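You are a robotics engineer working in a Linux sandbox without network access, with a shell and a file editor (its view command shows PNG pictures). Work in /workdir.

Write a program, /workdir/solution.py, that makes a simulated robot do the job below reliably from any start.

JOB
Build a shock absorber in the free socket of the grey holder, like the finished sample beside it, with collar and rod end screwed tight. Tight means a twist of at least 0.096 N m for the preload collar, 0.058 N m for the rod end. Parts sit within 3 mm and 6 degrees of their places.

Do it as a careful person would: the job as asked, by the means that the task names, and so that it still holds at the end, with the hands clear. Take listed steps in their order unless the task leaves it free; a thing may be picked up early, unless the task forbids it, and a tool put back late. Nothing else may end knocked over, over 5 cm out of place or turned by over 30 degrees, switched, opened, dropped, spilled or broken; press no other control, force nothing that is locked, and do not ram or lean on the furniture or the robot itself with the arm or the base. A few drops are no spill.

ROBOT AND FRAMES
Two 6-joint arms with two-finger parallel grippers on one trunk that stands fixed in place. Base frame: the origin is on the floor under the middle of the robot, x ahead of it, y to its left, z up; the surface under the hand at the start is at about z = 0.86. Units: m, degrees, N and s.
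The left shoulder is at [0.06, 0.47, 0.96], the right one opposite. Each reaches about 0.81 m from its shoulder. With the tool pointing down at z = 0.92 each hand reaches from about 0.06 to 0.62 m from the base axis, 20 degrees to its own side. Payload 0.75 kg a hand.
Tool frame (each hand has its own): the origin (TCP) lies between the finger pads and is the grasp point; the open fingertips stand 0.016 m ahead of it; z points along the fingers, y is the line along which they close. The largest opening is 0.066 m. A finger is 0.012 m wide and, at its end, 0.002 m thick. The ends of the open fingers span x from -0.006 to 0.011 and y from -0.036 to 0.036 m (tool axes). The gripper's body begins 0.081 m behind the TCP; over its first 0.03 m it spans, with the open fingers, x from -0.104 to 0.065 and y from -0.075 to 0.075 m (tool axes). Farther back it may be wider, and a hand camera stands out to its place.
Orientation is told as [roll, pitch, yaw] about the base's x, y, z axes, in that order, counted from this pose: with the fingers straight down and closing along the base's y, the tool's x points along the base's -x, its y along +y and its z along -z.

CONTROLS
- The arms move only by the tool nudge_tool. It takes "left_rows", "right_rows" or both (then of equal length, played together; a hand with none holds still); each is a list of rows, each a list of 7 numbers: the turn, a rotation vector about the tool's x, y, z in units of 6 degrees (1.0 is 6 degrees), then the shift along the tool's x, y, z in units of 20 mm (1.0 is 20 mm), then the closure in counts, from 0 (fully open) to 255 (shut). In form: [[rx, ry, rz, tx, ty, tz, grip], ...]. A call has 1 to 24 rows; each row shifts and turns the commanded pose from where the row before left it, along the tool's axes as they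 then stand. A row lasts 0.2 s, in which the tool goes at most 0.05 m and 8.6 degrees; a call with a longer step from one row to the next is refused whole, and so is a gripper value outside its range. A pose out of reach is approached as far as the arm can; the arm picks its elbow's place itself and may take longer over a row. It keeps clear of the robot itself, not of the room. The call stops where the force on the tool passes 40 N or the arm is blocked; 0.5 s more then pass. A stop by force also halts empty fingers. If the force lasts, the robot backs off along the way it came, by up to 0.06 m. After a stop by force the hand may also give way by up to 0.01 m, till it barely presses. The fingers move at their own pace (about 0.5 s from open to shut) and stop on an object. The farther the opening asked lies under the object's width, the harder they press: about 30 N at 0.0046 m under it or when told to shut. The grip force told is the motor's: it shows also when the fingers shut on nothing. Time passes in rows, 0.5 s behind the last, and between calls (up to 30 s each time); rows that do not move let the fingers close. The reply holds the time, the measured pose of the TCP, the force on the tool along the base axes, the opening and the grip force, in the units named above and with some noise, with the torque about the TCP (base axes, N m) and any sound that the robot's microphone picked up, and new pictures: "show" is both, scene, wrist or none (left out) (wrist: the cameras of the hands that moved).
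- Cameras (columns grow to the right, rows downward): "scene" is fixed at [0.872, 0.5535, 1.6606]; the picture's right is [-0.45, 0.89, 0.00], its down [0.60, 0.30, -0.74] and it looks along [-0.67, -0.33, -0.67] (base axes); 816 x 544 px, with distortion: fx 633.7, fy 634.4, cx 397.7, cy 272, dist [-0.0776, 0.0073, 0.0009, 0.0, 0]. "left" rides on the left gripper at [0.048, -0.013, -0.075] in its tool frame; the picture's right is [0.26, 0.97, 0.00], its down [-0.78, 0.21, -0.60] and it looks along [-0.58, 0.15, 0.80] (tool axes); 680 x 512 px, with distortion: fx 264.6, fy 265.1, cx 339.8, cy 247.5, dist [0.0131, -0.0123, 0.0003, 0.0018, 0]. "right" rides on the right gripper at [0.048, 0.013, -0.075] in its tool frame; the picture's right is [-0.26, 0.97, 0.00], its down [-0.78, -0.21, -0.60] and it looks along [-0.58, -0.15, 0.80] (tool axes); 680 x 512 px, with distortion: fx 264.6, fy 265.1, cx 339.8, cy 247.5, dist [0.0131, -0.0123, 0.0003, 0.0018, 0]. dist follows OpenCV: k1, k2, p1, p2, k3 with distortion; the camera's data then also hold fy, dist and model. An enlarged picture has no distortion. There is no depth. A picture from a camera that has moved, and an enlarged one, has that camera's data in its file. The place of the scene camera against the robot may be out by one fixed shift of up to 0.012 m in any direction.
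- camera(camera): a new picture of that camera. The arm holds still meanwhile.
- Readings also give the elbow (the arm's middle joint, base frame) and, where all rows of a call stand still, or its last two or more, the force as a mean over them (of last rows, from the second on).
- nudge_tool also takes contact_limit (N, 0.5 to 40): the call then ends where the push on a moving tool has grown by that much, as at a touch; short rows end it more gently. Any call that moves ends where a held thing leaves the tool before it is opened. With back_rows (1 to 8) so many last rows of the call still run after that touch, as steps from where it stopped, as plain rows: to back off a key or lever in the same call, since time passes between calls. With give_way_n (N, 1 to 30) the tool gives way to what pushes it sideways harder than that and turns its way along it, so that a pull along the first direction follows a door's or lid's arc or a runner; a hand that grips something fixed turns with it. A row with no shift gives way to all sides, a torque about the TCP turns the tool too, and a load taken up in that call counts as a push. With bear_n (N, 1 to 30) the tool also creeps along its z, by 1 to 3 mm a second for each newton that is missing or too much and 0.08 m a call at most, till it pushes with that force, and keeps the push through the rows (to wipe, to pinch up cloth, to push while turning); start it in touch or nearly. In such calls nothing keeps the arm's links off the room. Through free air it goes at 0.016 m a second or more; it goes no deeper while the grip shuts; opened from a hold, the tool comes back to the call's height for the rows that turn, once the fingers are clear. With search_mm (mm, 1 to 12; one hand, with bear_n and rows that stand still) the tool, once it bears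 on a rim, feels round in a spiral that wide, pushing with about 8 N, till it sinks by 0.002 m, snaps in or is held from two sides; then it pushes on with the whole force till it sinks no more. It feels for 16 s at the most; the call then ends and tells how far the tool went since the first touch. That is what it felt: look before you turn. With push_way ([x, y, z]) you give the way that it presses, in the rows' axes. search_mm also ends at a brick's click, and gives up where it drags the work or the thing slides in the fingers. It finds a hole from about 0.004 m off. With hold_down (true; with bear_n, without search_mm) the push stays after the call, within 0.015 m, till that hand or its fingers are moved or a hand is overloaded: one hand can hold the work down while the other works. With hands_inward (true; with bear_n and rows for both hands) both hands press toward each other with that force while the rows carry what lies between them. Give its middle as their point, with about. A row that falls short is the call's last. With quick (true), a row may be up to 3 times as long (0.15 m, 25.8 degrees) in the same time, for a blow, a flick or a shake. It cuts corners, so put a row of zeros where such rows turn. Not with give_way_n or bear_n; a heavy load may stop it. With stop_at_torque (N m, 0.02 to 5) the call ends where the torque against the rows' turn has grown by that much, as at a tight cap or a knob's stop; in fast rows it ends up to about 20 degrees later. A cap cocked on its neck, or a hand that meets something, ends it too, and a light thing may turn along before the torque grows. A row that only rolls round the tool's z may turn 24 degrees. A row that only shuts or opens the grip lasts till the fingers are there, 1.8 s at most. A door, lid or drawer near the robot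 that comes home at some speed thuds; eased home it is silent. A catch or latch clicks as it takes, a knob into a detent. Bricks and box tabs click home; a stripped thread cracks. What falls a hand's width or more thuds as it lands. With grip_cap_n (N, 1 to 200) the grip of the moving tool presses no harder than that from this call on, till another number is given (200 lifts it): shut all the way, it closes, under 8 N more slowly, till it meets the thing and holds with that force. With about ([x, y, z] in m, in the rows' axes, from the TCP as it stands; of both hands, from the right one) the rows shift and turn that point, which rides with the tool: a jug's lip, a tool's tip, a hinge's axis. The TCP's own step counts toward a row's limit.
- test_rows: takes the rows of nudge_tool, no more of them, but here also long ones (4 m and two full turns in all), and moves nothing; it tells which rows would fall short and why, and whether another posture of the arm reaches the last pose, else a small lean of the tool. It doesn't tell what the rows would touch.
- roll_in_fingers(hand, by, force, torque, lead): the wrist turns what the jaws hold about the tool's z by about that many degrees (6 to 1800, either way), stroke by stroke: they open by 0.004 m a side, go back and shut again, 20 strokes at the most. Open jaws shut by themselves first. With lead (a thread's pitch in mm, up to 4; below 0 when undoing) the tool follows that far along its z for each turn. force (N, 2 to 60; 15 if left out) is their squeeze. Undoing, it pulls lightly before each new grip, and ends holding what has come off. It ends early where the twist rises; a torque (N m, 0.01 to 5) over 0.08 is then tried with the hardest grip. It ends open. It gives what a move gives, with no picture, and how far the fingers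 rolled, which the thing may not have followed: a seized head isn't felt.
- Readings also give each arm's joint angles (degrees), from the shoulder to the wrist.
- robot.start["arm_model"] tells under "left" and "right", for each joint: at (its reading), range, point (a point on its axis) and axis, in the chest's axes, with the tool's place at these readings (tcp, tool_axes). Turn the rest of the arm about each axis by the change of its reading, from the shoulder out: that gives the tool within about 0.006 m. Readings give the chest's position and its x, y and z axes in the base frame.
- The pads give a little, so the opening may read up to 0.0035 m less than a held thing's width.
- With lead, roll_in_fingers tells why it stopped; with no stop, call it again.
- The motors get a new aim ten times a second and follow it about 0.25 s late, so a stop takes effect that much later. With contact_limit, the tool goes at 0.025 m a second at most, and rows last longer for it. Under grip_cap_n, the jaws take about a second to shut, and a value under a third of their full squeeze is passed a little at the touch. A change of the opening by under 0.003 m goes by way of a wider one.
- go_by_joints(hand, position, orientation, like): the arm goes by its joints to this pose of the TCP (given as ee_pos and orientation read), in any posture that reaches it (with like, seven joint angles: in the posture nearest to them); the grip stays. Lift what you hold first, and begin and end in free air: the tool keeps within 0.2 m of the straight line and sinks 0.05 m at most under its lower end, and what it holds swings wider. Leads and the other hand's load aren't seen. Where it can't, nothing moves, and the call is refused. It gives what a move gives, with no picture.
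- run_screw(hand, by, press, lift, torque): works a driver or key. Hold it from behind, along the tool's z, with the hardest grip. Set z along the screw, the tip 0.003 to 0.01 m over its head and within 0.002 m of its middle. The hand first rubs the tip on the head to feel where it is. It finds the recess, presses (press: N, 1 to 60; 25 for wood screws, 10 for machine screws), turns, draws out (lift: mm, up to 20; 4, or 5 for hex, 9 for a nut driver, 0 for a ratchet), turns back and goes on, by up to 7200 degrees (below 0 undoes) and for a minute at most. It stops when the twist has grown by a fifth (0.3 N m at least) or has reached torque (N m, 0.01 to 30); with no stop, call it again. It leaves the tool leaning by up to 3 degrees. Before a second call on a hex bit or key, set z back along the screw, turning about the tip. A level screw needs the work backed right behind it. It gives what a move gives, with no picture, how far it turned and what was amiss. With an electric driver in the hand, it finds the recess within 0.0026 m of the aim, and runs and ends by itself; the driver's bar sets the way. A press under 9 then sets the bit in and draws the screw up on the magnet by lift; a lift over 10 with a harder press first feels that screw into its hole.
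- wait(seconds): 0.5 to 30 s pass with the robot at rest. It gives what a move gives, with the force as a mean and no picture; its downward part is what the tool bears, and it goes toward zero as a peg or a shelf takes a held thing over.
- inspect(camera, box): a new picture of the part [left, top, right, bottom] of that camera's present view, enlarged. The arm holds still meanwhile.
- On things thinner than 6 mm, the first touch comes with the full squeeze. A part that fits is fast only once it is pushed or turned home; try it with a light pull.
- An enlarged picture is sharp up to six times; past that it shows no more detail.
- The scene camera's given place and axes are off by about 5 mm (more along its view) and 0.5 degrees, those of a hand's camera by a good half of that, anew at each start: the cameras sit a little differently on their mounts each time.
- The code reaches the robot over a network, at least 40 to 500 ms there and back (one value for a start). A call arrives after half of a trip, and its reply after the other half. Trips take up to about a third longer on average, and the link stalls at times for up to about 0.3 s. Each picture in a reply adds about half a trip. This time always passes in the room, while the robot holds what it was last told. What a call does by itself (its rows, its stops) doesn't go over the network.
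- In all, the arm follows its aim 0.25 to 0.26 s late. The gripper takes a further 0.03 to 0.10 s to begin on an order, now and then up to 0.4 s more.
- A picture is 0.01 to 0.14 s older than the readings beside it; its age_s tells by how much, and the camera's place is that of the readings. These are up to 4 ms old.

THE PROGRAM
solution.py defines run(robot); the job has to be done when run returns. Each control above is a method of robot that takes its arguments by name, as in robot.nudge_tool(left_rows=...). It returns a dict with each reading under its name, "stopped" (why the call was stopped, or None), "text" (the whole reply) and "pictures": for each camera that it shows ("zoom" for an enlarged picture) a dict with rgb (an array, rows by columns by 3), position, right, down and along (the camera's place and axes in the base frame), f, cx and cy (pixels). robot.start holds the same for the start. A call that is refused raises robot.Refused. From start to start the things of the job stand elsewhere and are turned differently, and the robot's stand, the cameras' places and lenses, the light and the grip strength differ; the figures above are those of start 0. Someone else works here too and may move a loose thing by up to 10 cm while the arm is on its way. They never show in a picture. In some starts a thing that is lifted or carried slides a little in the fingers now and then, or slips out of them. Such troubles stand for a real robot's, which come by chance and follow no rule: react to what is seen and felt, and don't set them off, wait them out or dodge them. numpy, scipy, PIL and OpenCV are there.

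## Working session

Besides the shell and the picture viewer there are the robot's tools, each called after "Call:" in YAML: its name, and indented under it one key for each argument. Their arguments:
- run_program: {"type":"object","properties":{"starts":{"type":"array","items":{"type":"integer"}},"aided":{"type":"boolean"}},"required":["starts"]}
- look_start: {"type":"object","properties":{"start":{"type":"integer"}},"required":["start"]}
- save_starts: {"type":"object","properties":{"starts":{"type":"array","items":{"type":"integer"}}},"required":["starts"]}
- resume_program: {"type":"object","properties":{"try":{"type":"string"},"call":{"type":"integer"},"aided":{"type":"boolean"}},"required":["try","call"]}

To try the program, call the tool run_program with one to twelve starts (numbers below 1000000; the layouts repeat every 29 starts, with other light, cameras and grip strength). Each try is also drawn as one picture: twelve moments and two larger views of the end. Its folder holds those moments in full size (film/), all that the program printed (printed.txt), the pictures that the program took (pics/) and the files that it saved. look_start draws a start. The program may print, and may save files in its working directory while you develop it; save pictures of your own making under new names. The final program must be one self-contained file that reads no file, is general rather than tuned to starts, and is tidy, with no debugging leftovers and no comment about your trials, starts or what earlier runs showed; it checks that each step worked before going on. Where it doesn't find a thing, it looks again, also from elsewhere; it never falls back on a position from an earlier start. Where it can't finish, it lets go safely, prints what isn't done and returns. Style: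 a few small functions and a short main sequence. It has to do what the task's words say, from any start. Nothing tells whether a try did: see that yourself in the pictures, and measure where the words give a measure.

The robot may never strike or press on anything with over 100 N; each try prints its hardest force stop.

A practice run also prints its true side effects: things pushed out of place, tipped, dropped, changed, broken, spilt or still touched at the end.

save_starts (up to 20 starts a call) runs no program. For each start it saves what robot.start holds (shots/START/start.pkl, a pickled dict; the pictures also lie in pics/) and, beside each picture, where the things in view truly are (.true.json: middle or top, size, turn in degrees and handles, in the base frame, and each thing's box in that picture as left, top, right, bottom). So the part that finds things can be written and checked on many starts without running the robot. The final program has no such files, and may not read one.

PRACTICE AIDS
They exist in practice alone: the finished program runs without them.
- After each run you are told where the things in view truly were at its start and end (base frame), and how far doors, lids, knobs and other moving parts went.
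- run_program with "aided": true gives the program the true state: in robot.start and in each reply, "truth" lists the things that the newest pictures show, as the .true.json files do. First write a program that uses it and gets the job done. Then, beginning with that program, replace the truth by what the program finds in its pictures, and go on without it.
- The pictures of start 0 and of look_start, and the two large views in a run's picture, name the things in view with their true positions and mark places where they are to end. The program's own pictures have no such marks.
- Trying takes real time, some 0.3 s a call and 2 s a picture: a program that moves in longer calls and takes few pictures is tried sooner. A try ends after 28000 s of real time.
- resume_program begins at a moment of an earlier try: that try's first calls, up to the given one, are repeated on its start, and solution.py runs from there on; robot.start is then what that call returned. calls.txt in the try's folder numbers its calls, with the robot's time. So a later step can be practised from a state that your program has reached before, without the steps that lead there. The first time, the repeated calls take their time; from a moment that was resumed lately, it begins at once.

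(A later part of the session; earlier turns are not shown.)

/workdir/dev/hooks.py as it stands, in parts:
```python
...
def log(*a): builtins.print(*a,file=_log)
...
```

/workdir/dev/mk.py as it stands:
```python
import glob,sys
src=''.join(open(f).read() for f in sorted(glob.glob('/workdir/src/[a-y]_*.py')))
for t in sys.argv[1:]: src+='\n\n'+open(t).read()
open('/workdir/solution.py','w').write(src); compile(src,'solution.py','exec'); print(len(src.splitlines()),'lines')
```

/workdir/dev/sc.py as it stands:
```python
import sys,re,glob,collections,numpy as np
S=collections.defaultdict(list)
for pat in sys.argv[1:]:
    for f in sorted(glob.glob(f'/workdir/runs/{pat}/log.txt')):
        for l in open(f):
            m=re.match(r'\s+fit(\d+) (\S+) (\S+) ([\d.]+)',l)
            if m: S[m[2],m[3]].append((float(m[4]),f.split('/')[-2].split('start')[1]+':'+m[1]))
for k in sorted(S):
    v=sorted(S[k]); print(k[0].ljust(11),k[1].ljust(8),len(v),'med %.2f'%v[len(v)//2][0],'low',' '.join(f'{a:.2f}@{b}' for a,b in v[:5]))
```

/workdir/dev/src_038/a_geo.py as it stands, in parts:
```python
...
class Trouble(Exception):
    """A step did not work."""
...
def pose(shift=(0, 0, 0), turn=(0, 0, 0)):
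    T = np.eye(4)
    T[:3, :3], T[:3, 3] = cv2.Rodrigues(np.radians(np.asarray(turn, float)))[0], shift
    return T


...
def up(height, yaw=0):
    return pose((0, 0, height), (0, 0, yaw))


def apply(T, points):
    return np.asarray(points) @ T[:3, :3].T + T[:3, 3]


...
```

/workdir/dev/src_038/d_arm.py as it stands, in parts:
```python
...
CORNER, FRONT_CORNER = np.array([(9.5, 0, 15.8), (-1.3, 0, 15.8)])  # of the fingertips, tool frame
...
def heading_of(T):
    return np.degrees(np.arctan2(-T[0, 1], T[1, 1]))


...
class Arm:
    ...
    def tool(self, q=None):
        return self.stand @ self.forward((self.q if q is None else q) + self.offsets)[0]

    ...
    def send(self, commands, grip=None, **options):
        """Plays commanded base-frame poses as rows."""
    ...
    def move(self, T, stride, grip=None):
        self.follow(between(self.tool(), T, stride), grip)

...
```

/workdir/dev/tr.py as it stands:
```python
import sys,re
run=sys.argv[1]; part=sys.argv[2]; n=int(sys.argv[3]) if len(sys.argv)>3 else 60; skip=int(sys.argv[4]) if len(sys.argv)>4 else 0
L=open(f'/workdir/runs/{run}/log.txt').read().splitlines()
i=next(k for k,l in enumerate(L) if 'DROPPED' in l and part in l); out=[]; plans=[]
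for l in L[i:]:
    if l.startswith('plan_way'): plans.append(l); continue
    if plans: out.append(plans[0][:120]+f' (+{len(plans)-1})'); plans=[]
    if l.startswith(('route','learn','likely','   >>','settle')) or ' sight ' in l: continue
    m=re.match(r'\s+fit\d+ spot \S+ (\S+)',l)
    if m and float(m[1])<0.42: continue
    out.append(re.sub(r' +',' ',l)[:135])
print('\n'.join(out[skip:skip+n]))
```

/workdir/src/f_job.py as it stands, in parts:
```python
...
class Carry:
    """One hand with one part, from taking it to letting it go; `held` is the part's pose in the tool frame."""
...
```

```bash
cd /workdir; cp -r src dev/src_039; python3 dev/tr.py 039_start182 body 70; for s in 174 177 178 180 183 184 185; do python3 dev/tr.py 039_start$s body 200 | grep "plan_way\|TROUBLE"; done
```

```text
!! DROPPED shock body
!! TROUBLE in pick : test drop
travel err [-0.4 1. -1.5] r n=60 t=100 corner [-229.6 -186.4 289.3] F [-1.5, -4.3, -3.5] open 65.9 q [ 80 -11 86 -26 95 58]
 fit062 spot body@67 0.45 off [-8.5 3.4 5.2 -1.9 1.6 -3.4] at [-93. 125. 5.2]
 fit064 spot body@75 0.51 off [-16.1 -5.4 -0.9 -1.4 5.4 -7.1] at [-83.1 136.6 -0.9]
 fit067 spot body@83 0.64 off [-12.9 -7.6 -0.9 0.3 6.8 -6. ] at [-80. 141. -0.9]
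 fit069 spot body@91 0.68 off [-10.8 -6.3 1.8 0.3 0.7 -2.2] at [-79.6 144. 1.8]
 fit070 spot body@99 0.44 off [-8.1 -1.6 2.7 -0.6 -4.3 6.1] at [-84.6 135.6 2.7]
 fit074 spot body@107 0.46 off [-8.8 -4.4 3.4 3. -4.7 3.6] at [-89.8 129.9 3.4]
 fit078 spot body@115 0.55 off [ -3.1 -14.4 -0. -2.4 -1.2 5.3] at [-90.7 127.2 -0. ]
plan_way --- shock body tilt 91 left lean -56 take 157 put -30 margin -39 score -131 [array([-79.6, 144. , 156.8])] (+24)
travel err [-0.1 3.2 -1.9] l n=93 t=125 corner [-102.1 156.8 40. ] F [-4.1, 4.5, 1.2] open 65.9 q [47 17 96 2 72 17]
 fit079 find body@91 0.71 off [ 0.6 -1.7 -0.1 -0.2 1.8 -0.1] at [-79.5 145.8 -0.1]
 fit080 find body@91 0.72 off [ 0. -0.2 0.1 -0.2 -0. -0. ] at [-79.4 146. 0. ]
sink True err [-1.3 -1.2 0.3] l n=98 t=129 corner [-87.1 147.4 7.1] F [1.3, -3.0, 3.4] open 36.9 q [46 22 95 2 67 16]
 fit081 check BODY 0.72 off [-0.4 -0. 0.8 -0.4 -0.5 1.1] at [-25.3 122.3 50.2]
check held [ -56.3 0.4 4. -102.7 28.8 -115.4] open 18.4
travel err [ 2.1 -1.8 2.4] l n=103 t=138 corner [-148.1 215.4 39. ] F [5.1, -4.2, -1.9] open 18.4 q [ 43 2 117 4 63 50]
 fit082 check BODY 0.77 off [ 0.4 -0. 0.4 -0.2 -0.3 -0.9] at [-84.3 232.6 45.3]
check held [ -55.9 0.2 4.4 -103.7 28.2 -115.7] open 18.4
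sink False err [0.3 0.2 1.3] l n=113 t=149 corner [-150.1 217.4 6.1] F [-2.1, 0.7, 10.4] open 18.4 q [ 43 5 121 5 57 49]
travel err [-1.8 0.7 1.2] l n=117 t=161 corner [-120.3 226.5 48.2] F [-0.3, -1.4, 2.9] open 65.9 q [ 66 -2 131 -45 54 -77]
 fit083 find body@91 0.68 off [ 2.9 -0.4 0.1 1. 2. 0.7] at [-142.9 219.7 0.1]
 fit084 find body@91 0.66 off [ 0.1 -0.2 0.1 -0.3 0. 0. ] at [-143. 219.8 0.2]
sink True err [ 1.3 0.5 -1.2] l n=122 t=165 corner [-137.3 221.6 11.1] F [-0.3, -1.6, 1.6] open 37.0 q [ 69 2 134 -47 50 -69]
 fit085 check BODY 0.74 off [-0.6 -0.3 -0.1 -0.2 -0.1 -0.1] at [-87. 239.4 52.4]
check held [ 56.2 -0.5 43.5 -32.6 -118.7 17.8] open 18.4
travel err [1.9 0.8 2. ] l n=128 t=179 corner [ 2.5 59.4 99.3] F [1.1, 0.0, 1.4] open 18.4 q [ 30 20 97 69 51 -107]
 fit086 check BODY 0.78 off [ 0.4 -0.2 0.6 0. 0.1 -1.3] at [ 2.8 60.3 45.7]
check held [ 55.4 -0.4 43.6 -31.2 -118.9 17.1] open 18.4
 fit088 check BODY 0.79 off [-0. -0.1 0.1 0. -0. -0.1] at [-1. -1.1 32.2]
check held [ 55.3 -0.5 43.6 -31.1 -118.9 17.1] open 18.4
 fit089 find_axis HOLDER 0.58 off [ 0.3 0.9 1.1 0.2 -0.2 -0.3] at [0.3 0.9 1.1]
sink True err [ 2.3 0.2 -1.3] l n=137 t=188 corner [ 1.8 -0.1 67.9] F [-0.7, 0.6, 1.6] open 18.4 q [ 37 28 91 71 43 -107]
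sink False err [ 0.9 -0.6 2.2] l n=142 t=194 corner [ 0.7 -0.5 64.9] F [-2.4, 3.1, 7.8] open 18.4 q [ 37 28 92 73 44 -108]
 fit090 check BODY 0.82 off [-1.5 0.3 -0.1 0.1 1. 0.9] at [ 0.8 1.8 11.2]
check held [ 56.2 -1. 42.4 -32. -117.7 17.4] open 18.4
lower False
 fit091 check BODY 0.75 off [ 1.2 0. 0.3 -0. -0.4 -0.6] at [ 2.7 0.4 33.8]
check held [ 55.5 -0.4 43.1 -31.4 -118.2 17.1] open 18.4
 fit092 find_axis HOLDER 0.63 off [ 0.4 -0. 0.1 0.1 -0. -0. ] at [0.7 0.9 1.2]
sink True err [ 2. -0.1 -0. ] l n=150 t=201 corner [ 1.5 -0. 69.2] F [0.8, -0.4, 1.9] open 18.4 q [ 37 28 91 72 45 -109]
sink False err [ 0.7 -0.7 2.7] l n=154 t=205 corner [ 0.2 -0.4 65.4] F [1.4, -0.2, 6.4] open 18.4 q [ 37 29 91 73 46 -110]
 fit093 check BODY 0.82 off [-1.3 0.3 -0.4 0.2 0.7 0.7] at [ 1.2 1.4 11.5]
check held [ 56.5 -0.8 42.2 -32.1 -117.3 17.6] open 18.4
lower False
 fit094 check BODY 0.75 off [ 0.9 -0.2 0.1 -0.1 -0.4 -0.7] at [ 3.8 -1.2 36.4]
check held [ 55.9 -0.5 42.9 -31.4 -117.8 17.2] open 18.4
 fit095 find_axis HOLDER 0.65 off [ 0. 0.2 -0.1 0. -0. 0. ] at [0.7 1.2 1.1]
sink True err [ 0.3 -0.5 0.6] l n=162 t=213 corner [ 0.1 -0.9 70. ] F [0.0, -0.4, 1.4] open 18.4 q [ 37 28 91 74 46 -110]
sink False err [ 0.9 -0.9 2.3] l n=169 t=221 corner [ 0.7 -1. 65.2] F [-1.8, 2.7, 6.2] open 18.4 q [ 36 29 92 75 46 -111]
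 fit096 check BODY 0.82 off [-2.1 0.5 0.5 0.4 1.3 1.2] at [ 1.1 1.2 11.9]
check held [ 56.5 -1.1 40.9 -32.5 -116.2 17.8] open 18.4
lower False
 fit097 check BODY 0.78 off [ 0.8 -0. -0.2 -0. -0.3 -0.2] at [ 4.3 0.3 34.5]
check held [ 56.3 -0.7 41.6 -32.3 -116.6 17.8] open 18.4
 fit098 find_axis HOLDER 0.62 off [-0.2 0. 0. 0. 0. -0. ] at [0.5 1.2 1.1]
sink True err [ 1.3 0.8 -0.5] l n=177 t=228 corner [ 0.6 1.4 68.6] F [1.1, -0.8, 1.0] open 18.4 q [ 36 29 91 74 46 -111]
sink True err [-0.2 0.2 0.1] l n=184 t=236 corner [-0.6 0.8 62.7] F [-3.2, 1.5, 1.8] open 18.4 q [ 36 29 92 75 46 -112]
sink True err [ 0.3 -0.3 0.5] l n=186 t=238 corner [-0.3 0.5 55.1] F [1.2, 0.5, 2.6] open 18.4 q [ 36 30 92 76 46 -114]
 fit099 check BODY 0.85 off [-0. -0.3 -0.1 0.1 -0.1 0.5] at [0.7 1.8 1.6]
check held [ 56.3 -1. 41.8 -32.8 -116.6 18.2] open 18.4
lower True
 fit100 seated BODY 0.68 off [ -0.2 -0.3 0.3 0.1 0.1 -15.6] at [0.2 1. 1.4]
seated shock body [ -0.3 -0.2 0.3 0.1 0.1 -45.6]
== end real 467 cpu 23
!! TROUBLE in pick : test drop
plan_way --- shock body tilt 91 left lean -31 take 91 put -90 margin 18 score 19 [array([-44.4, 169. ,  91.1])] (+0)
!! TROUBLE in pick : test drop
plan_way --- shock body tilt 0 left lean 30 take -75 put -70 margin 29 score 29 [array([-49.6,  88.4,  -4.3])] (+0)
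!! TROUBLE in pick : test drop
plan_way --- shock body tilt 0 left lean 30 take -25 put -30 margin 27 score 29 [array([-48.9,  88.5,   3.5])] (+0)
!! TROUBLE in pick : test drop
plan_way --- shock body tilt 0 left lean 30 take -70 put -55 margin 29 score 29 [array([-50.1,  88.5, -17.2])] (+0)
!! TROUBLE in pick : test drop
plan_way --- shock body tilt 0 left lean 30 take -35 put -40 margin 27 score 29 [array([-50.8,  88.4,   4.2])] (+0)
!! TROUBLE in pick : test drop
plan_way --- shock body tilt 0 left lean 45 take -40 put -30 margin 15 score 26 [array([-51.1,  87.6,  -8.2])] (+0)
!! TROUBLE in pick : test drop
plan_way --- shock body tilt 0 left lean 30 take -30 put -40 margin 21 score 29 [array([-51.7,  89.5,   7.8])] (+0)
```

View /workdir/runs/039_start182/film.png

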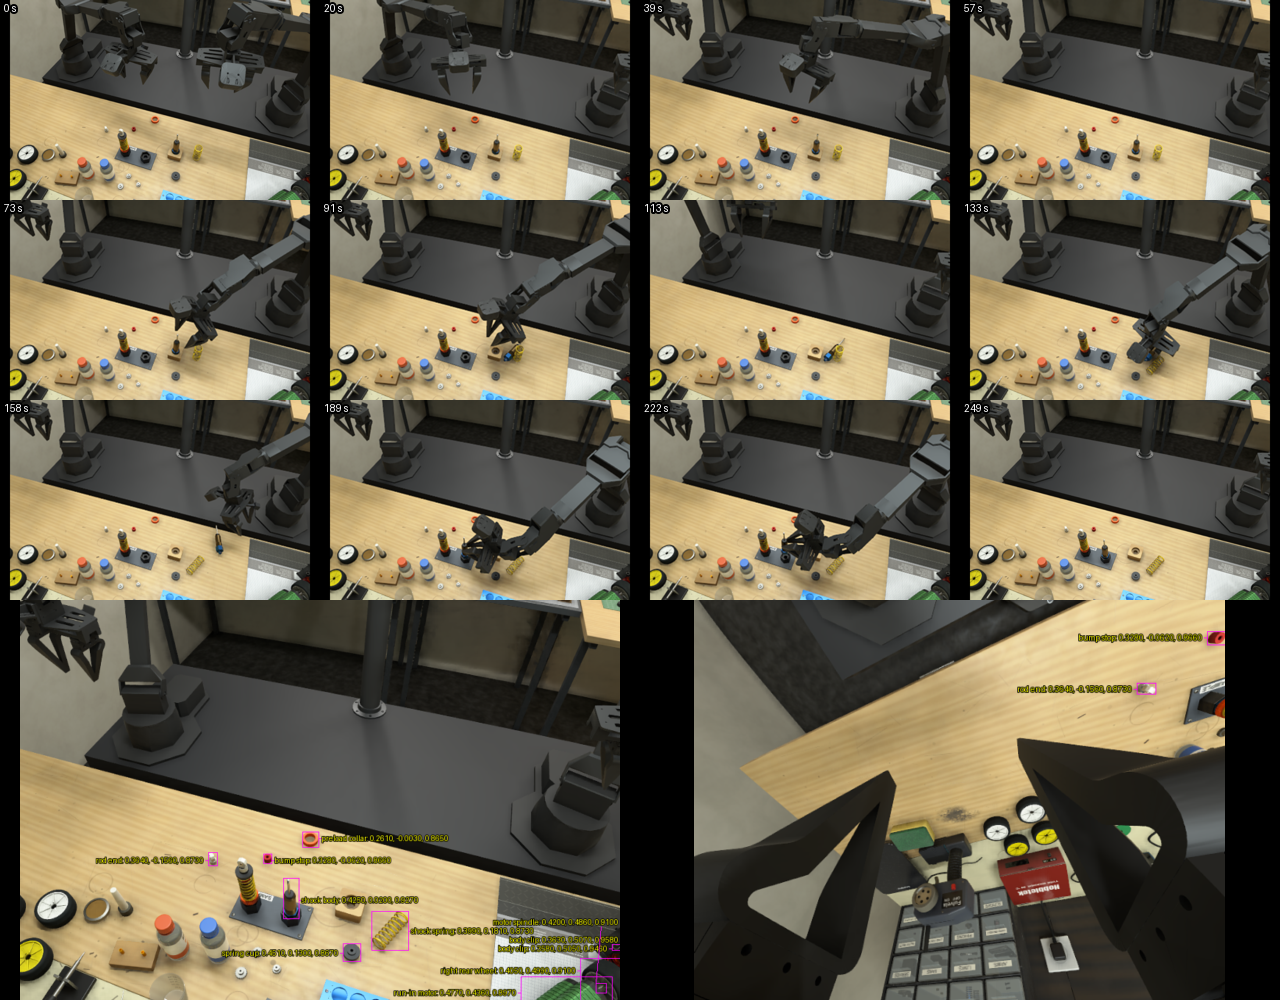

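```bash
cd /workdir; for f in runs/030_*/log.txt runs/034_*/log.txt runs/039_*/log.txt; do echo $f $(grep -E "^lower|== saved" $f | awk '{if($1=="lower") printf "%s", substr($2,1,1); else printf " %s:", substr($3,8)}'); done; cat dev/r4.py; python3 dev/sc.py '030_*' '034_*'
```

```text
runs/030_start149/log.txt body:T collar:T stop:T spring:T cup:T end:T
runs/030_start163/log.txt body:T collar:T stop:T spring:T cup:T end:T
runs/030_start164/log.txt body:T collar:T stop:T spring:T cup:T end:T
runs/030_start165/log.txt body:T collar:T stop:T spring:T cup:T end:T
runs/030_start166/log.txt body:T collar:T stop:T spring:T cup:T end:T
runs/030_start167/log.txt body:T collar:T stop:T spring:T cup:T end:T
runs/030_start168/log.txt body:T collar:T stop:T spring:T cup:T end:T
runs/030_start169/log.txt body:T collar:T stop:T spring:T cup:T end:T
runs/030_start170/log.txt body:T collar:T stop:T spring:T cup:T end:T
runs/030_start171/log.txt body:T collar:T stop:T spring:T cup:T end:T
runs/030_start172/log.txt body:T collar:T stop:T spring:T cup:T end:T
runs/030_start173/log.txt body:T collar:T stop:T spring:T cup:T end:T
runs/034_start163/log.txt :
runs/039_start174/log.txt body:T
runs/039_start177/log.txt body:T
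runs/039_start178/log.txt body:T
runs/039_start180/log.txt body:T
runs/039_start182/log.txt body:FFFT
runs/039_start183/log.txt body:T
runs/039_start184/log.txt body:T
runs/039_start185/log.txt body:T
def run(robot):
    robot=Counted(robot); bench=restore(robot,'/workdir/runs/034_start163/dropped.pkl')
    bench.places.clear(); bench.mishap=True
    try:
        for part in PARTS[:1]: mount(bench,part)
    except Trouble as e: print('failed',e)
    withdraw(bench)
<genexpr>   FINGERS  375 med 0.47 low 0.19@169:012 0.20@149:013 0.20@149:015 0.20@169:013 0.20@169:015
check       BODY     49 med 0.77 low 0.66@173:051 0.67@172:056 0.69@173:052 0.70@171:058 0.71@163:056
check       COLLAR   51 med 0.77 low 0.65@172:061 0.69@169:064 0.69@172:063 0.70@167:062 0.71@149:064
check       CUP      50 med 0.87 low 0.37@172:114 0.78@163:122 0.78@173:131 0.79@163:124 0.79@173:126
check       ROD_END  49 med 0.85 low 0.73@168:153 0.74@149:129 0.74@167:143 0.74@172:124 0.75@167:147
check       SPRING   59 med 0.69 low 0.45@173:116 0.46@173:115 0.48@173:113 0.48@173:117 0.49@173:112
check       STOP     49 med 0.91 low 0.85@163:098 0.86@172:093 0.87@149:101 0.87@163:097 0.87@166:100
find        BODY     26 med 0.72 low 0.61@173:049 0.64@149:048 0.64@163:053 0.64@166:048 0.64@172:050
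find        COLLAR   32 med 0.74 low 0.00@166:057 0.06@166:058 0.23@168:074 0.24@168:073 0.66@163:062
find        CUP      28 med 0.81 low 0.03@171:115 0.13@171:116 0.70@163:056 0.70@168:137 0.71@168:136
find        ROD_END  26 med 0.84 low 0.66@167:140 0.69@172:122 0.75@172:123 0.76@169:127 0.76@171:130
find        SPRING   27 med 0.67 low 0.49@149:107 0.52@149:108 0.61@164:102 0.62@167:121 0.62@173:108
find        STOP     28 med 0.92 low 0.07@169:090 0.10@169:091 0.83@163:062 0.85@163:095 0.85@164:091
find_axis   BUILD    493 med 0.65 low 0.45@168:167 0.45@168:178 0.45@168:179 0.45@168:184 0.45@168:190
find_axis   HOLDER   12 med 0.81 low 0.75@167:054 0.76@173:055 0.79@149:054 0.79@164:055 0.80@163:059
seated      BODY     12 med 0.66 low 0.57@173:057 0.62@172:057 0.65@163:061 0.66@164:057 0.66@166:056
seated      COLLAR   160 med 0.79 low 0.72@149:087 0.72@163:090 0.72@167:109 0.73@149:093 0.74@149:083
seated      CUP      12 med 0.86 low 0.75@163:126 0.82@164:121 0.83@168:145 0.84@171:129 0.85@170:119
seated      ROD_END  233 med 0.87 low 0.71@168:187 0.76@163:143 0.76@163:171 0.76@171:148 0.77@168:164
seated      SPRING   12 med 0.77 low 0.69@163:116 0.73@169:116 0.75@149:116 0.75@167:129 0.75@168:135
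seated      STOP     12 med 0.91 low 0.86@172:100 0.87@163:104 0.89@171:104 0.90@149:105 0.91@166:107
sight       HOLDER   243 med 0.70 low 0.11@168:046 0.14@164:031 0.15@171:033 0.15@173:031 0.17@172:031
survey      BODY     13 med 0.73 low 0.65@172:043 0.67@169:042 0.71@173:043 0.72@164:043 0.72@168:058
survey      COLLAR   15 med 0.65 low 0.58@168:076 0.58@171:046 0.60@168:059 0.62@166:060 0.63@169:043
survey      CUP      23 med 0.61 low 0.07@163:048 0.08@163:048 0.16@163:049 0.21@163:047 0.22@163:047
survey      ROD_END  17 med 0.68 low 0.62@149:047 0.62@165:047 0.62@168:080 0.64@166:064 0.64@168:063
survey      SPRING   16 med 0.66 low 0.53@168:061 0.55@171:048 0.57@167:045 0.58@163:046 0.59@163:046
survey      STOP     16 med 0.80 low 0.51@173:045 0.75@166:061 0.76@166:044 0.77@164:045 0.78@170:044
```

```bash
cd /workdir; cat > dev/toppler.py <<'E'
import random
_chk=Carry.check; _gone={'shock body','preload collar','spring cup'}
def _drop(s,*a):
    name=s.part.name
    if name not in _gone:
        _gone.add(name); rnd=random.Random(str(s.source.round(1))); arm=s.arm
        T=arm.tool(); c=apply(T,CORNER); h=heading_of(T)
        R=pose(c)@up(0,h)@pose(turn=(rnd.uniform(-25,25),rnd.uniform(38,50),0))@up(0,-h)@pose(-c)
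        arm.move(up(-12)@R@T,10)
        arm.send([arm.command]*3,arm.opening+16); arm.move(up(60)@arm.tool(),10); arm.grip=0
        log('!! DROPPED',name); raise Trouble('test drop')
    return _chk(s,*a)
Carry.check=_drop
E
python3 dev/mk.py dev/hooks.py dev/toppler.py
```

```text
1356 lines
```

Call:
run_program:
  starts: [186,187,188,189,190,191]

```text
start 186: the program ran to its end; ended at 1298 s after 920 calls; force stops 0; side effects: none; picture: runs/040_start186/film.png
truly, at the start (base frame, m): shock body middle [0.375, 0.158, 0.925], turned -90.0 degrees; bump stop middle [0.331, -0.129, 0.866], turned 18.0 degrees; shock spring middle [0.291, 0.166, 0.892], turned 146.0 degrees; spring cup middle [0.342, 0.277, 0.867], turned -74.0 degrees; preload collar middle [0.447, -0.088, 0.865], turned -52.0 degrees; rod end middle [0.312, -0.022, 0.873], turned 105.0 degrees; finished shock absorber middle [0.425, -0.002, 0.936], turned -90.0 degrees; oil bottle cap middle [0.518, -0.018, 0.954], turned -65.0 degrees; oil bottle cap middle [0.535, -0.082, 0.954], turned -112.0 degrees; shock oil bottle middle [0.518, -0.018, 0.909], turned -65.0 degrees; shock oil bottle middle [0.535, -0.082, 0.909], turned -112.0 degrees; felt dauber middle [0.502, -0.203, 0.895], turned -90.0 degrees; shock stand middle [0.53, 0.21, 0.877], turned -90.0 degrees; pinion gear middle [0.513, 0.078, 0.865], turned -90.0 degrees; shock absorber middle [0.518, 0.313, 0.867], turned 0.0 degrees; pinion gear middle [0.536, 0.028, 0.865], turned 10.0 degrees
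truly, at the end (base frame, m): shock body middle [0.425, 0.07, 0.927], turned -93.0 degrees; bump stop middle [0.425, 0.07, 0.952], turned -46.0 degrees; shock spring middle [0.425, 0.071, 0.935], turned 53.0 degrees; spring cup middle [0.425, 0.07, 0.971], turned -93.0 degrees; preload collar middle [0.425, 0.07, 0.898], turned -58.0 degrees; rod end middle [0.425, 0.07, 0.991], turned -80.0 degrees; body clip middle [0.363, 0.557, 0.958], turned -43.0 degrees; body clip middle [0.358, 0.555, 0.946], turned -43.0 degrees; body clip middle [0.308, 0.604, 0.964], turned -43.0 degrees; body clip middle [0.305, 0.6, 0.947], turned -43.0 degrees; right rear wheel middle [0.405, 0.549, 0.91], turned to -0.0 degrees (shut 0.0, open 360.0); motor spindle middle [0.42, 0.536, 0.91], turned to 0.1 degrees (shut 0.0, open 360.0); run-in motor switch middle [0.49, 0.468, 0.935], slid to 0.0 (shut 0.0, open 0.008); left rear wheel middle [0.295, 0.651, 0.91], turned to -0.0 degrees (shut 0.0, open 360.0); spur gear middle [0.411, 0.612, 0.925], turned to -0.0 degrees (shut 0.0, open 360.0); speed dial middle [0.51, 0.449, 0.938], turned to 0.0 degrees (shut 0.0, open 180.0)
truly, parts that move: right rear wheel turns from 0 (shut) to 360 (open) degrees: -0 at the start, -0 to -0 on the way, -0 at the end; motor spindle turns from 0 (shut) to 360 (open) degrees: 0.1 at the start, 0.1 to 0.1 on the way, 0.1 at the end; run-in motor switch slides from 0 (shut) to 8 (open) mm: 0 at the start, 0 to 0 on the way, 0 at the end; speed dial turns from 0 (shut) to 180 (open) degrees: 0 at the start, 0 to 0 on the way, 0 at the end; spur gear turns from 0 (shut) to 360 (open) degrees: -0 at the start, -0 to -0 on the way, -0 at the end; left rear wheel turns from 0 (shut) to 360 (open)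 degrees: -0 at the start, -0 to -0 on the way, -0 at the end
trouble: test drop
trouble: test drop
trouble: the shock spring is not where it was seen
trouble: test drop
trouble: the rod end is not where it was seen
trouble: the rod end is not where it was seen
trouble: the rod end is not where it was seen
trouble: the rod end is not where it was seen
trouble: the rod end is not where it was seen
The shock absorber is built, with collar and rod end tight.

start 187: the program ran to its end; ended at 1542 s after 1017 calls; force stops 0; side effects: none; picture: runs/040_start187/film.png
truly, at the start (base frame, m): shock body middle [0.425, 0.008, 0.925], turned -90.0 degrees; bump stop middle [0.389, -0.046, 0.866], turned -94.0 degrees; shock spring middle [0.352, 0.016, 0.892], turned 119.0 degrees; spring cup middle [0.339, -0.123, 0.867], turned 48.0 degrees; preload collar middle [0.311, -0.18, 0.865], turned -154.0 degrees; rod end middle [0.441, -0.219, 0.873], turned 26.0 degrees; finished shock absorber middle [0.475, -0.152, 0.936], turned -90.0 degrees; oil bottle cap middle [0.568, -0.168, 0.954], turned -65.0 degrees; oil bottle cap middle [0.585, -0.232, 0.954], turned -112.0 degrees; shock oil bottle middle [0.568, -0.168, 0.909], turned -65.0 degrees; shock oil bottle middle [0.585, -0.232, 0.909], turned -112.0 degrees; felt dauber middle [0.552, -0.353, 0.895], turned -90.0 degrees; tin of tyre dressing middle [0.57, -0.4, 0.864], turned -90.0 degrees; pinion gear middle [0.586, -0.122, 0.865], turned 10.0 degrees; block of solder cups middle [0.618, -0.292, 0.872], turned -76.0 degrees; pinion gear middle [0.563, -0.072, 0.865], turned -90.0 degrees
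truly, at the end (base frame, m): shock body middle [0.475, -0.08, 0.927], turned -90.0 degrees; bump stop middle [0.475, -0.08, 0.952], turned -54.0 degrees; shock spring middle [0.475, -0.08, 0.936], turned -15.0 degrees; spring cup middle [0.475, -0.08, 0.971], turned 12.0 degrees; preload collar middle [0.475, -0.08, 0.899], turned 154.0 degrees; rod end middle [0.518, -0.226, 0.867], turned -21.0 degrees; body clip middle [0.358, 0.454, 0.964], turned -43.0 degrees; body clip middle [0.355, 0.45, 0.947], turned -43.0 degrees; left rear wheel middle [0.345, 0.501, 0.91], turned to -0.0 degrees (shut 0.0, open 360.0); spur gear middle [0.461, 0.462, 0.925], turned to -0.0 degrees (shut 0.0, open 360.0); right rear wheel middle [0.455, 0.4, 0.91], turned to -0.0 degrees (shut 0.0, open 360.0); motor spindle middle [0.47, 0.386, 0.91], turned to 0.1 degrees (shut 0.0, open 360.0); car battery middle [0.483, 0.522, 0.902], turned -43.0 degrees; run-in motor switch middle [0.54, 0.318, 0.935], slid to 0.0 (shut 0.0, open 0.008); battery lead middle [0.544, 0.454, 0.918]; car lead middle [0.5, 0.602, 0.937]
truly, parts that move: left rear wheel turns from 0 (shut) to 360 (open) degrees: -0 at the start, -0 to -0 on the way, -0 at the end; spur gear turns from 0 (shut) to 360 (open) degrees: -0 at the start, -0 to -0 on the way, -0 at the end; right rear wheel turns from 0 (shut) to 360 (open) degrees: -0 at the start, -0 to -0 on the way, -0 at the end; motor spindle turns from 0 (shut) to 360 (open) degrees: 0.1 at the start, 0.1 to 0.1 on the way, 0.1 at the end; run-in motor switch slides from 0 (shut) to 8 (open) mm: 0 at the start, 0 to 0 on the way, 0 at the end; speed dial turns from 0 (shut) to 180 (open) degrees: 0 at the start, 0 to 0 on the way, 0 at the end
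trouble: test drop
trouble: test drop
trouble: the shock spring is not where it was seen
trouble: test drop
trouble: the rod end is not where it was seen
trouble: the rod end is not in the hand
trouble: there is no room to take the rod end
trouble: the rod end is not in the hand
trouble: the rod end is not where it was seen
trouble: there is no room to take the rod end
trouble: the rod end is not where it was seen
trouble: there is no room to take the rod end
trouble: there is no room to take the rod end
Not done: rod end; there is no room to take the rod end.

start 188: the program ran to its end; ended at 876 s after 698 calls; force stops 0; side effects: none; picture: runs/040_start188/film.png
truly, at the start (base frame, m): shock body middle [0.375, 0.058, 0.925], turned -90.0 degrees; bump stop middle [0.312, -0.152, 0.866], turned 77.0 degrees; shock spring middle [0.297, 0.078, 0.892], turned -75.0 degrees; spring cup middle [0.468, 0.143, 0.867], turned -26.0 degrees; preload collar middle [0.267, -0.123, 0.865], turned 22.0 degrees; rod end middle [0.27, -0.205, 0.873], turned 18.0 degrees; finished shock absorber middle [0.425, -0.102, 0.936], turned -90.0 degrees; oil bottle cap middle [0.518, -0.118, 0.954], turned -65.0 degrees; oil bottle cap middle [0.535, -0.182, 0.954], turned -112.0 degrees; shock oil bottle middle [0.518, -0.118, 0.909], turned -65.0 degrees; shock stand middle [0.53, 0.11, 0.877], turned -90.0 degrees; pinion gear middle [0.497, -0.061, 0.865], turned -40.0 degrees; shock absorber middle [0.518, 0.213, 0.867], turned 0.0 degrees; shock oil bottle middle [0.535, -0.182, 0.909], turned -112.0 degrees; pinion gear middle [0.513, -0.022, 0.865], turned -90.0 degrees; speed dial middle [0.51, 0.349, 0.938], turned to 0.0 degrees (shut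 0.0, open 180.0)
truly, at the end (base frame, m): shock body middle [0.425, -0.03, 0.927], turned -92.0 degrees; bump stop middle [0.426, -0.03, 0.952], turned 19.0 degrees; shock spring middle [0.3, -0.027, 0.873], turned 105.0 degrees; spring cup middle [0.468, 0.143, 0.867], turned -26.0 degrees; preload collar middle [0.425, -0.03, 0.899], turned 31.0 degrees; rod end middle [0.27, -0.205, 0.873], turned 18.0 degrees; body clip middle [0.308, 0.504, 0.964], turned -43.0 degrees; body clip middle [0.305, 0.5, 0.947], turned -43.0 degrees; body clip middle [0.363, 0.457, 0.958], turned -43.0 degrees; body clip middle [0.358, 0.455, 0.946], turned -43.0 degrees; left rear wheel middle [0.295, 0.551, 0.91], turned to -0.0 degrees (shut 0.0, open 360.0); right rear wheel middle [0.405, 0.449, 0.91], turned to -0.0 degrees (shut 0.0, open 360.0); motor spindle middle [0.42, 0.436, 0.91], turned to 0.1 degrees (shut 0.0, open 360.0); run-in motor switch middle [0.49, 0.368, 0.935], slid to 0.0 (shut 0.0, open 0.008); speed dial middle [0.51, 0.349, 0.938], turned to 0.0 degrees (shut 0.0, open 180.0); run-in motor middle [0.477, 0.386, 0.897], turned -43.0 degrees
truly, parts that move: speed dial turns from 0 (shut) to 180 (open) degrees: 0 at the start, 0 to 0 on the way, 0 at the end; left rear wheel turns from 0 (shut) to 360 (open) degrees: -0 at the start, -0 to -0 on the way, -0 at the end; right rear wheel turns from 0 (shut) to 360 (open) degrees: -0 at the start, -0 to -0 on the way, -0 at the end; motor spindle turns from 0 (shut) to 360 (open) degrees: 0.1 at the start, 0.1 to 0.1 on the way, 0.1 at the end; run-in motor switch slides from 0 (shut) to 8 (open) mm: 0 at the start, 0 to 0 on the way, 0 at the end
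trouble: test drop
trouble: test drop
trouble: the shock spring is not where it was seen
trouble: the shock spring is not where it was seen
trouble: the shock spring is not where it was seen
trouble: the shock spring is not where it was seen
trouble: the shock spring is not where it was seen
trouble: the shock spring is not where it was seen
trouble: the shock spring is not where it was seen
trouble: the shock spring is not where it was seen
trouble: the shock spring is not where it was seen
Not done: shock spring, spring cup, rod end; the shock spring is not where it was seen.

start 189: the program ran to its end; ended at 1409 s after 942 calls; force stops 0; side effects: none; picture: runs/040_start189/film.png
truly, at the start (base frame, m): shock body middle [0.375, 0.008, 0.925], turned -90.0 degrees; bump stop middle [0.341, -0.122, 0.866], turned 59.0 degrees; shock spring middle [0.327, 0.099, 0.892], turned -37.0 degrees; spring cup middle [0.333, -0.169, 0.867], turned 79.0 degrees; preload collar middle [0.388, -0.224, 0.865], turned 97.0 degrees; rod end middle [0.412, -0.357, 0.873], turned 150.0 degrees; finished shock absorber middle [0.425, -0.152, 0.936], turned -90.0 degrees; oil bottle cap middle [0.518, -0.168, 0.954], turned -65.0 degrees; oil bottle cap middle [0.535, -0.232, 0.954], turned -112.0 degrees; shock oil bottle middle [0.518, -0.168, 0.909], turned -65.0 degrees; shock oil bottle middle [0.535, -0.232, 0.909], turned -112.0 degrees; felt dauber middle [0.502, -0.353, 0.895], turned -90.0 degrees; pinion gear middle [0.497, -0.111, 0.865], turned -40.0 degrees; shock stand middle [0.53, 0.06, 0.877], turned -90.0 degrees; block of solder cups middle [0.568, -0.292, 0.872], turned -76.0 degrees; pinion gear middle [0.536, -0.122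, 0.865], turned 10.0 degrees
truly, at the end (base frame, m): shock body middle [0.425, -0.08, 0.927], turned -91.0 degrees; bump stop middle [0.425, -0.08, 0.952], turned 0.0 degrees; shock spring middle [0.426, -0.08, 0.935], turned -146.0 degrees; spring cup middle [0.425, -0.08, 0.971], turned 82.0 degrees; preload collar middle [0.425, -0.08, 0.898], turned 59.0 degrees; rod end middle [0.425, -0.08, 0.991], turned -46.0 degrees; body clip middle [0.308, 0.454, 0.964], turned -43.0 degrees; body clip middle [0.305, 0.45, 0.947], turned -43.0 degrees; body clip middle [0.362, 0.407, 0.958], turned -43.0 degrees; body clip middle [0.358, 0.405, 0.946], turned -43.0 degrees; left rear wheel middle [0.295, 0.501, 0.91], turned to -0.0 degrees (shut 0.0, open 360.0); spur gear middle [0.411, 0.462, 0.925], turned to -0.0 degrees (shut 0.0, open 360.0); right rear wheel middle [0.405, 0.4, 0.91], turned to -0.0 degrees (shut 0.0, open 360.0); car battery middle [0.433, 0.522, 0.902], turned -43.0 degrees; run-in motor switch middle [0.49, 0.318, 0.935], slid to 0.0 (shut 0.0, open 0.008); run-in motor middle [0.477, 0.336, 0.897], turned -43.0 degrees
truly, parts that move: left rear wheel turns from 0 (shut) to 360 (open) degrees: -0 at the start, -0 to -0 on the way, -0 at the end; spur gear turns from 0 (shut) to 360 (open) degrees: -0 at the start, -0 to -0 on the way, -0 at the end; right rear wheel turns from 0 (shut) to 360 (open) degrees: -0 at the start, -0 to -0 on the way, -0 at the end; run-in motor switch slides from 0 (shut) to 8 (open) mm: 0 at the start, 0 to 0 on the way, 0 at the end; motor spindle turns from 0 (shut) to 360 (open) degrees: 0.1 at the start, 0.1 to 0.1 on the way, 0.1 at the end
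trouble: test drop
trouble: test drop
trouble: the shock spring is not where it was seen
trouble: the shock spring is not where it was seen
trouble: the shock spring is not where it was seen
trouble: the shock spring is not where it was seen
trouble: test drop
The shock absorber is built, with collar and rod end tight.

start 190: the program ran to its end; ended at 1272 s after 956 calls; force stops 0; side effects: none; picture: runs/040_start190/film.png
truly, at the start (base frame, m): shock body middle [0.375, -0.042, 0.925], turned -90.0 degrees; bump stop middle [0.263, -0.218, 0.866], turned -81.0 degrees; shock spring middle [0.34, -0.13, 0.892], turned -96.0 degrees; spring cup middle [0.291, -0.004, 0.867], turned -41.0 degrees; preload collar middle [0.304, -0.273, 0.865], turned 70.0 degrees; rod end middle [0.289, -0.373, 0.873], turned 145.0 degrees; oil bottle cap middle [0.535, -0.282, 0.954], turned -112.0 degrees; felt dauber middle [0.502, -0.403, 0.895], turned -90.0 degrees; finished shock absorber middle [0.425, -0.202, 0.936], turned -90.0 degrees; oil bottle cap middle [0.518, -0.218, 0.954], turned -65.0 degrees; shock oil bottle middle [0.535, -0.282, 0.909], turned -112.0 degrees; tin of tyre dressing middle [0.52, -0.45, 0.864], turned -90.0 degrees; shock oil bottle middle [0.518, -0.218, 0.909], turned -65.0 degrees; spare wheel middle [0.545, -0.515, 0.873], turned -90.0 degrees; block of solder cups middle [0.568, -0.342, 0.872], turned -76.0 degrees; shock stand middle [0.53, 0.01, 0.877], turned -90.0 degrees
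truly, at the end (base frame, m): shock body middle [0.425, -0.13, 0.927], turned -91.0 degrees; bump stop middle [0.425, -0.13, 0.952], turned -68.0 degrees; shock spring middle [0.326, -0.067, 0.873], turned 67.0 degrees; spring cup middle [0.367, 0.026, 0.867], turned -41.0 degrees; preload collar middle [0.425, -0.13, 0.899], turned 29.0 degrees; rod end middle [0.289, -0.373, 0.873], turned 145.0 degrees; body clip middle [0.305, 0.4, 0.947], turned -43.0 degrees; body clip middle [0.362, 0.357, 0.958], turned -43.0 degrees; body clip middle [0.358, 0.355, 0.946], turned -43.0 degrees; left rear wheel middle [0.295, 0.451, 0.91], turned to -0.0 degrees (shut 0.0, open 360.0); spur gear middle [0.411, 0.412, 0.925], turned to -0.0 degrees (shut 0.0, open 360.0); right rear wheel middle [0.405, 0.35, 0.91], turned to -0.0 degrees (shut 0.0, open 360.0); car battery middle [0.433, 0.472, 0.902], turned -43.0 degrees; model car middle [0.45, 0.513, 0.95], turned -43.0 degrees; finished shock absorber middle [0.425, -0.202, 0.936], turned -90.0 degrees; felt dauber middle [0.502, -0.403, 0.895], turned -90.0 degrees
truly, parts that move: left rear wheel turns from 0 (shut) to 360 (open) degrees: -0 at the start, -0 to -0 on the way, -0 at the end; spur gear turns from 0 (shut) to 360 (open) degrees: -0 at the start, -0 to -0 on the way, -0 at the end; right rear wheel turns from 0 (shut) to 360 (open) degrees: -0 at the start, -0 to -0 on the way, -0 at the end; run-in motor switch slides from 0 (shut) to 8 (open) mm: 0 at the start, 0 to 0 on the way, 0 at the end; speed dial turns from 0 (shut) to 180 (open) degrees: 0 at the start, 0 to 0 on the way, 0 at the end; motor spindle turns from 0 (shut) to 360 (open) degrees: 0.1 at the start, 0.1 to 0.1 on the way, 0.1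 at the end
trouble: test drop
trouble: test drop
trouble: the shock spring is not seen in its place
trouble: the shock spring is not where it was seen
trouble: stopped in row 4 (right hand): the held thing left the tool; the commanded pose is now the
trouble: the shock spring is not seen in its place
trouble: the shock spring is not seen in its place
trouble: the shock spring is not seen in its place
trouble: the shock spring is not seen in its place
trouble: the shock spring is not seen in its place
trouble: the shock spring is not seen in its place
Not done: shock spring, spring cup, rod end; the shock spring is not seen in its place.

start 191: the program ran to its end; ended at 1922 s after 1398 calls; force stops 0; side effects: none; picture: runs/040_start191/film.png
truly, at the start (base frame, m): shock body middle [0.475, 0.008, 0.925], turned -90.0 degrees; bump stop middle [0.526, -0.225, 0.866], turned 16.0 degrees; shock spring middle [0.405, -0.058, 0.892], turned 107.0 degrees; spring cup middle [0.416, -0.31, 0.867], turned -143.0 degrees; preload collar middle [0.376, -0.174, 0.865], turned 20.0 degrees; rod end middle [0.478, -0.231, 0.873], turned 7.0 degrees; finished shock absorber middle [0.525, -0.152, 0.936], turned -90.0 degrees; oil bottle cap middle [0.618, -0.168, 0.954], turned -65.0 degrees; oil bottle cap middle [0.635, -0.232, 0.954], turned -112.0 degrees; shock oil bottle middle [0.618, -0.168, 0.909], turned -65.0 degrees; pinion gear middle [0.597, -0.111, 0.865], turned -40.0 degrees; shock oil bottle middle [0.635, -0.232, 0.909], turned -112.0 degrees; pinion gear middle [0.613, -0.072, 0.865], turned -90.0 degrees; felt dauber middle [0.602, -0.353, 0.895], turned -90.0 degrees; pinion gear middle [0.636, -0.122, 0.865],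 turned 10.0 degrees; shock stand middle [0.63, 0.06, 0.877], turned -90.0 degrees
truly, at the end (base frame, m): shock body middle [0.525, -0.08, 0.927], turned -92.0 degrees; bump stop middle [0.525, -0.08, 0.952], turned -32.0 degrees; shock spring middle [0.409, -0.037, 0.873], turned 178.0 degrees; spring cup middle [0.525, -0.08, 0.965], turned -147.0 degrees; preload collar middle [0.525, -0.08, 0.899], turned -63.0 degrees; rod end middle [0.478, -0.231, 0.873], turned 7.0 degrees; body clip middle [0.463, 0.407, 0.958], turned -43.0 degrees; left rear wheel middle [0.395, 0.501, 0.91], turned to -0.0 degrees (shut 0.0, open 360.0); spur gear middle [0.511, 0.462, 0.925], turned to -0.0 degrees (shut 0.0, open 360.0); right rear wheel middle [0.505, 0.399, 0.91], turned to -0.0 degrees (shut 0.0, open 360.0); motor spindle middle [0.52, 0.386, 0.91], turned to 0.1 degrees (shut 0.0, open 360.0); car battery middle [0.533, 0.522, 0.902], turned -43.0 degrees; car lead middle [0.55, 0.602, 0.937]; run-in motor switch middle [0.59, 0.318, 0.935], slid to 0.0 (shut 0.0, open 0.008); battery lead middle [0.594, 0.454, 0.918]; car lead middle [0.56, 0.603, 0.936]
truly, parts that move: left rear wheel turns from 0 (shut) to 360 (open) degrees: -0 at the start, -0 to -0 on the way, -0 at the end; spur gear turns from 0 (shut) to 360 (open) degrees: -0 at the start, -0 to -0 on the way, -0 at the end; right rear wheel turns from 0 (shut) to 360 (open) degrees: -0 at the start, -0 to -0 on the way, -0 at the end; motor spindle turns from 0 (shut) to 360 (open) degrees: 0.1 at the start, 0.1 to 0.1 on the way, 0.1 at the end; run-in motor switch slides from 0 (shut) to 8 (open) mm: 0 at the start, 0 to 0 on the way, 0 at the end; speed dial turns from 0 (shut) to 180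 (open) degrees: 0 at the start, 0 to 0 on the way, 0 at the end
trouble: test drop
trouble: test drop
trouble: the shock spring is not seen in its place
trouble: the shock spring is not where it was seen
trouble: the shock spring is not where it was seen
trouble: the shock spring is not seen in its place
trouble: the shock spring is not seen in its place
trouble: the shock spring is not seen in its place
trouble: the shock spring is not where it was seen
trouble: the spring cup is not seen in its place
trouble: the spring cup is not seen in its place
trouble: the spring cup is not seen in its place
trouble: the spring cup is not seen in its place
trouble: the spring cup is not seen in its place
trouble: the spring cup is not seen in its place
trouble: the spring cup is not seen in its place
trouble: the spring cup is not seen in its place
trouble: the spring cup is not seen in its place
trouble: the spring cup is not seen in its place
Not done: spring cup, rod end; the spring cup is not seen in its place.
```

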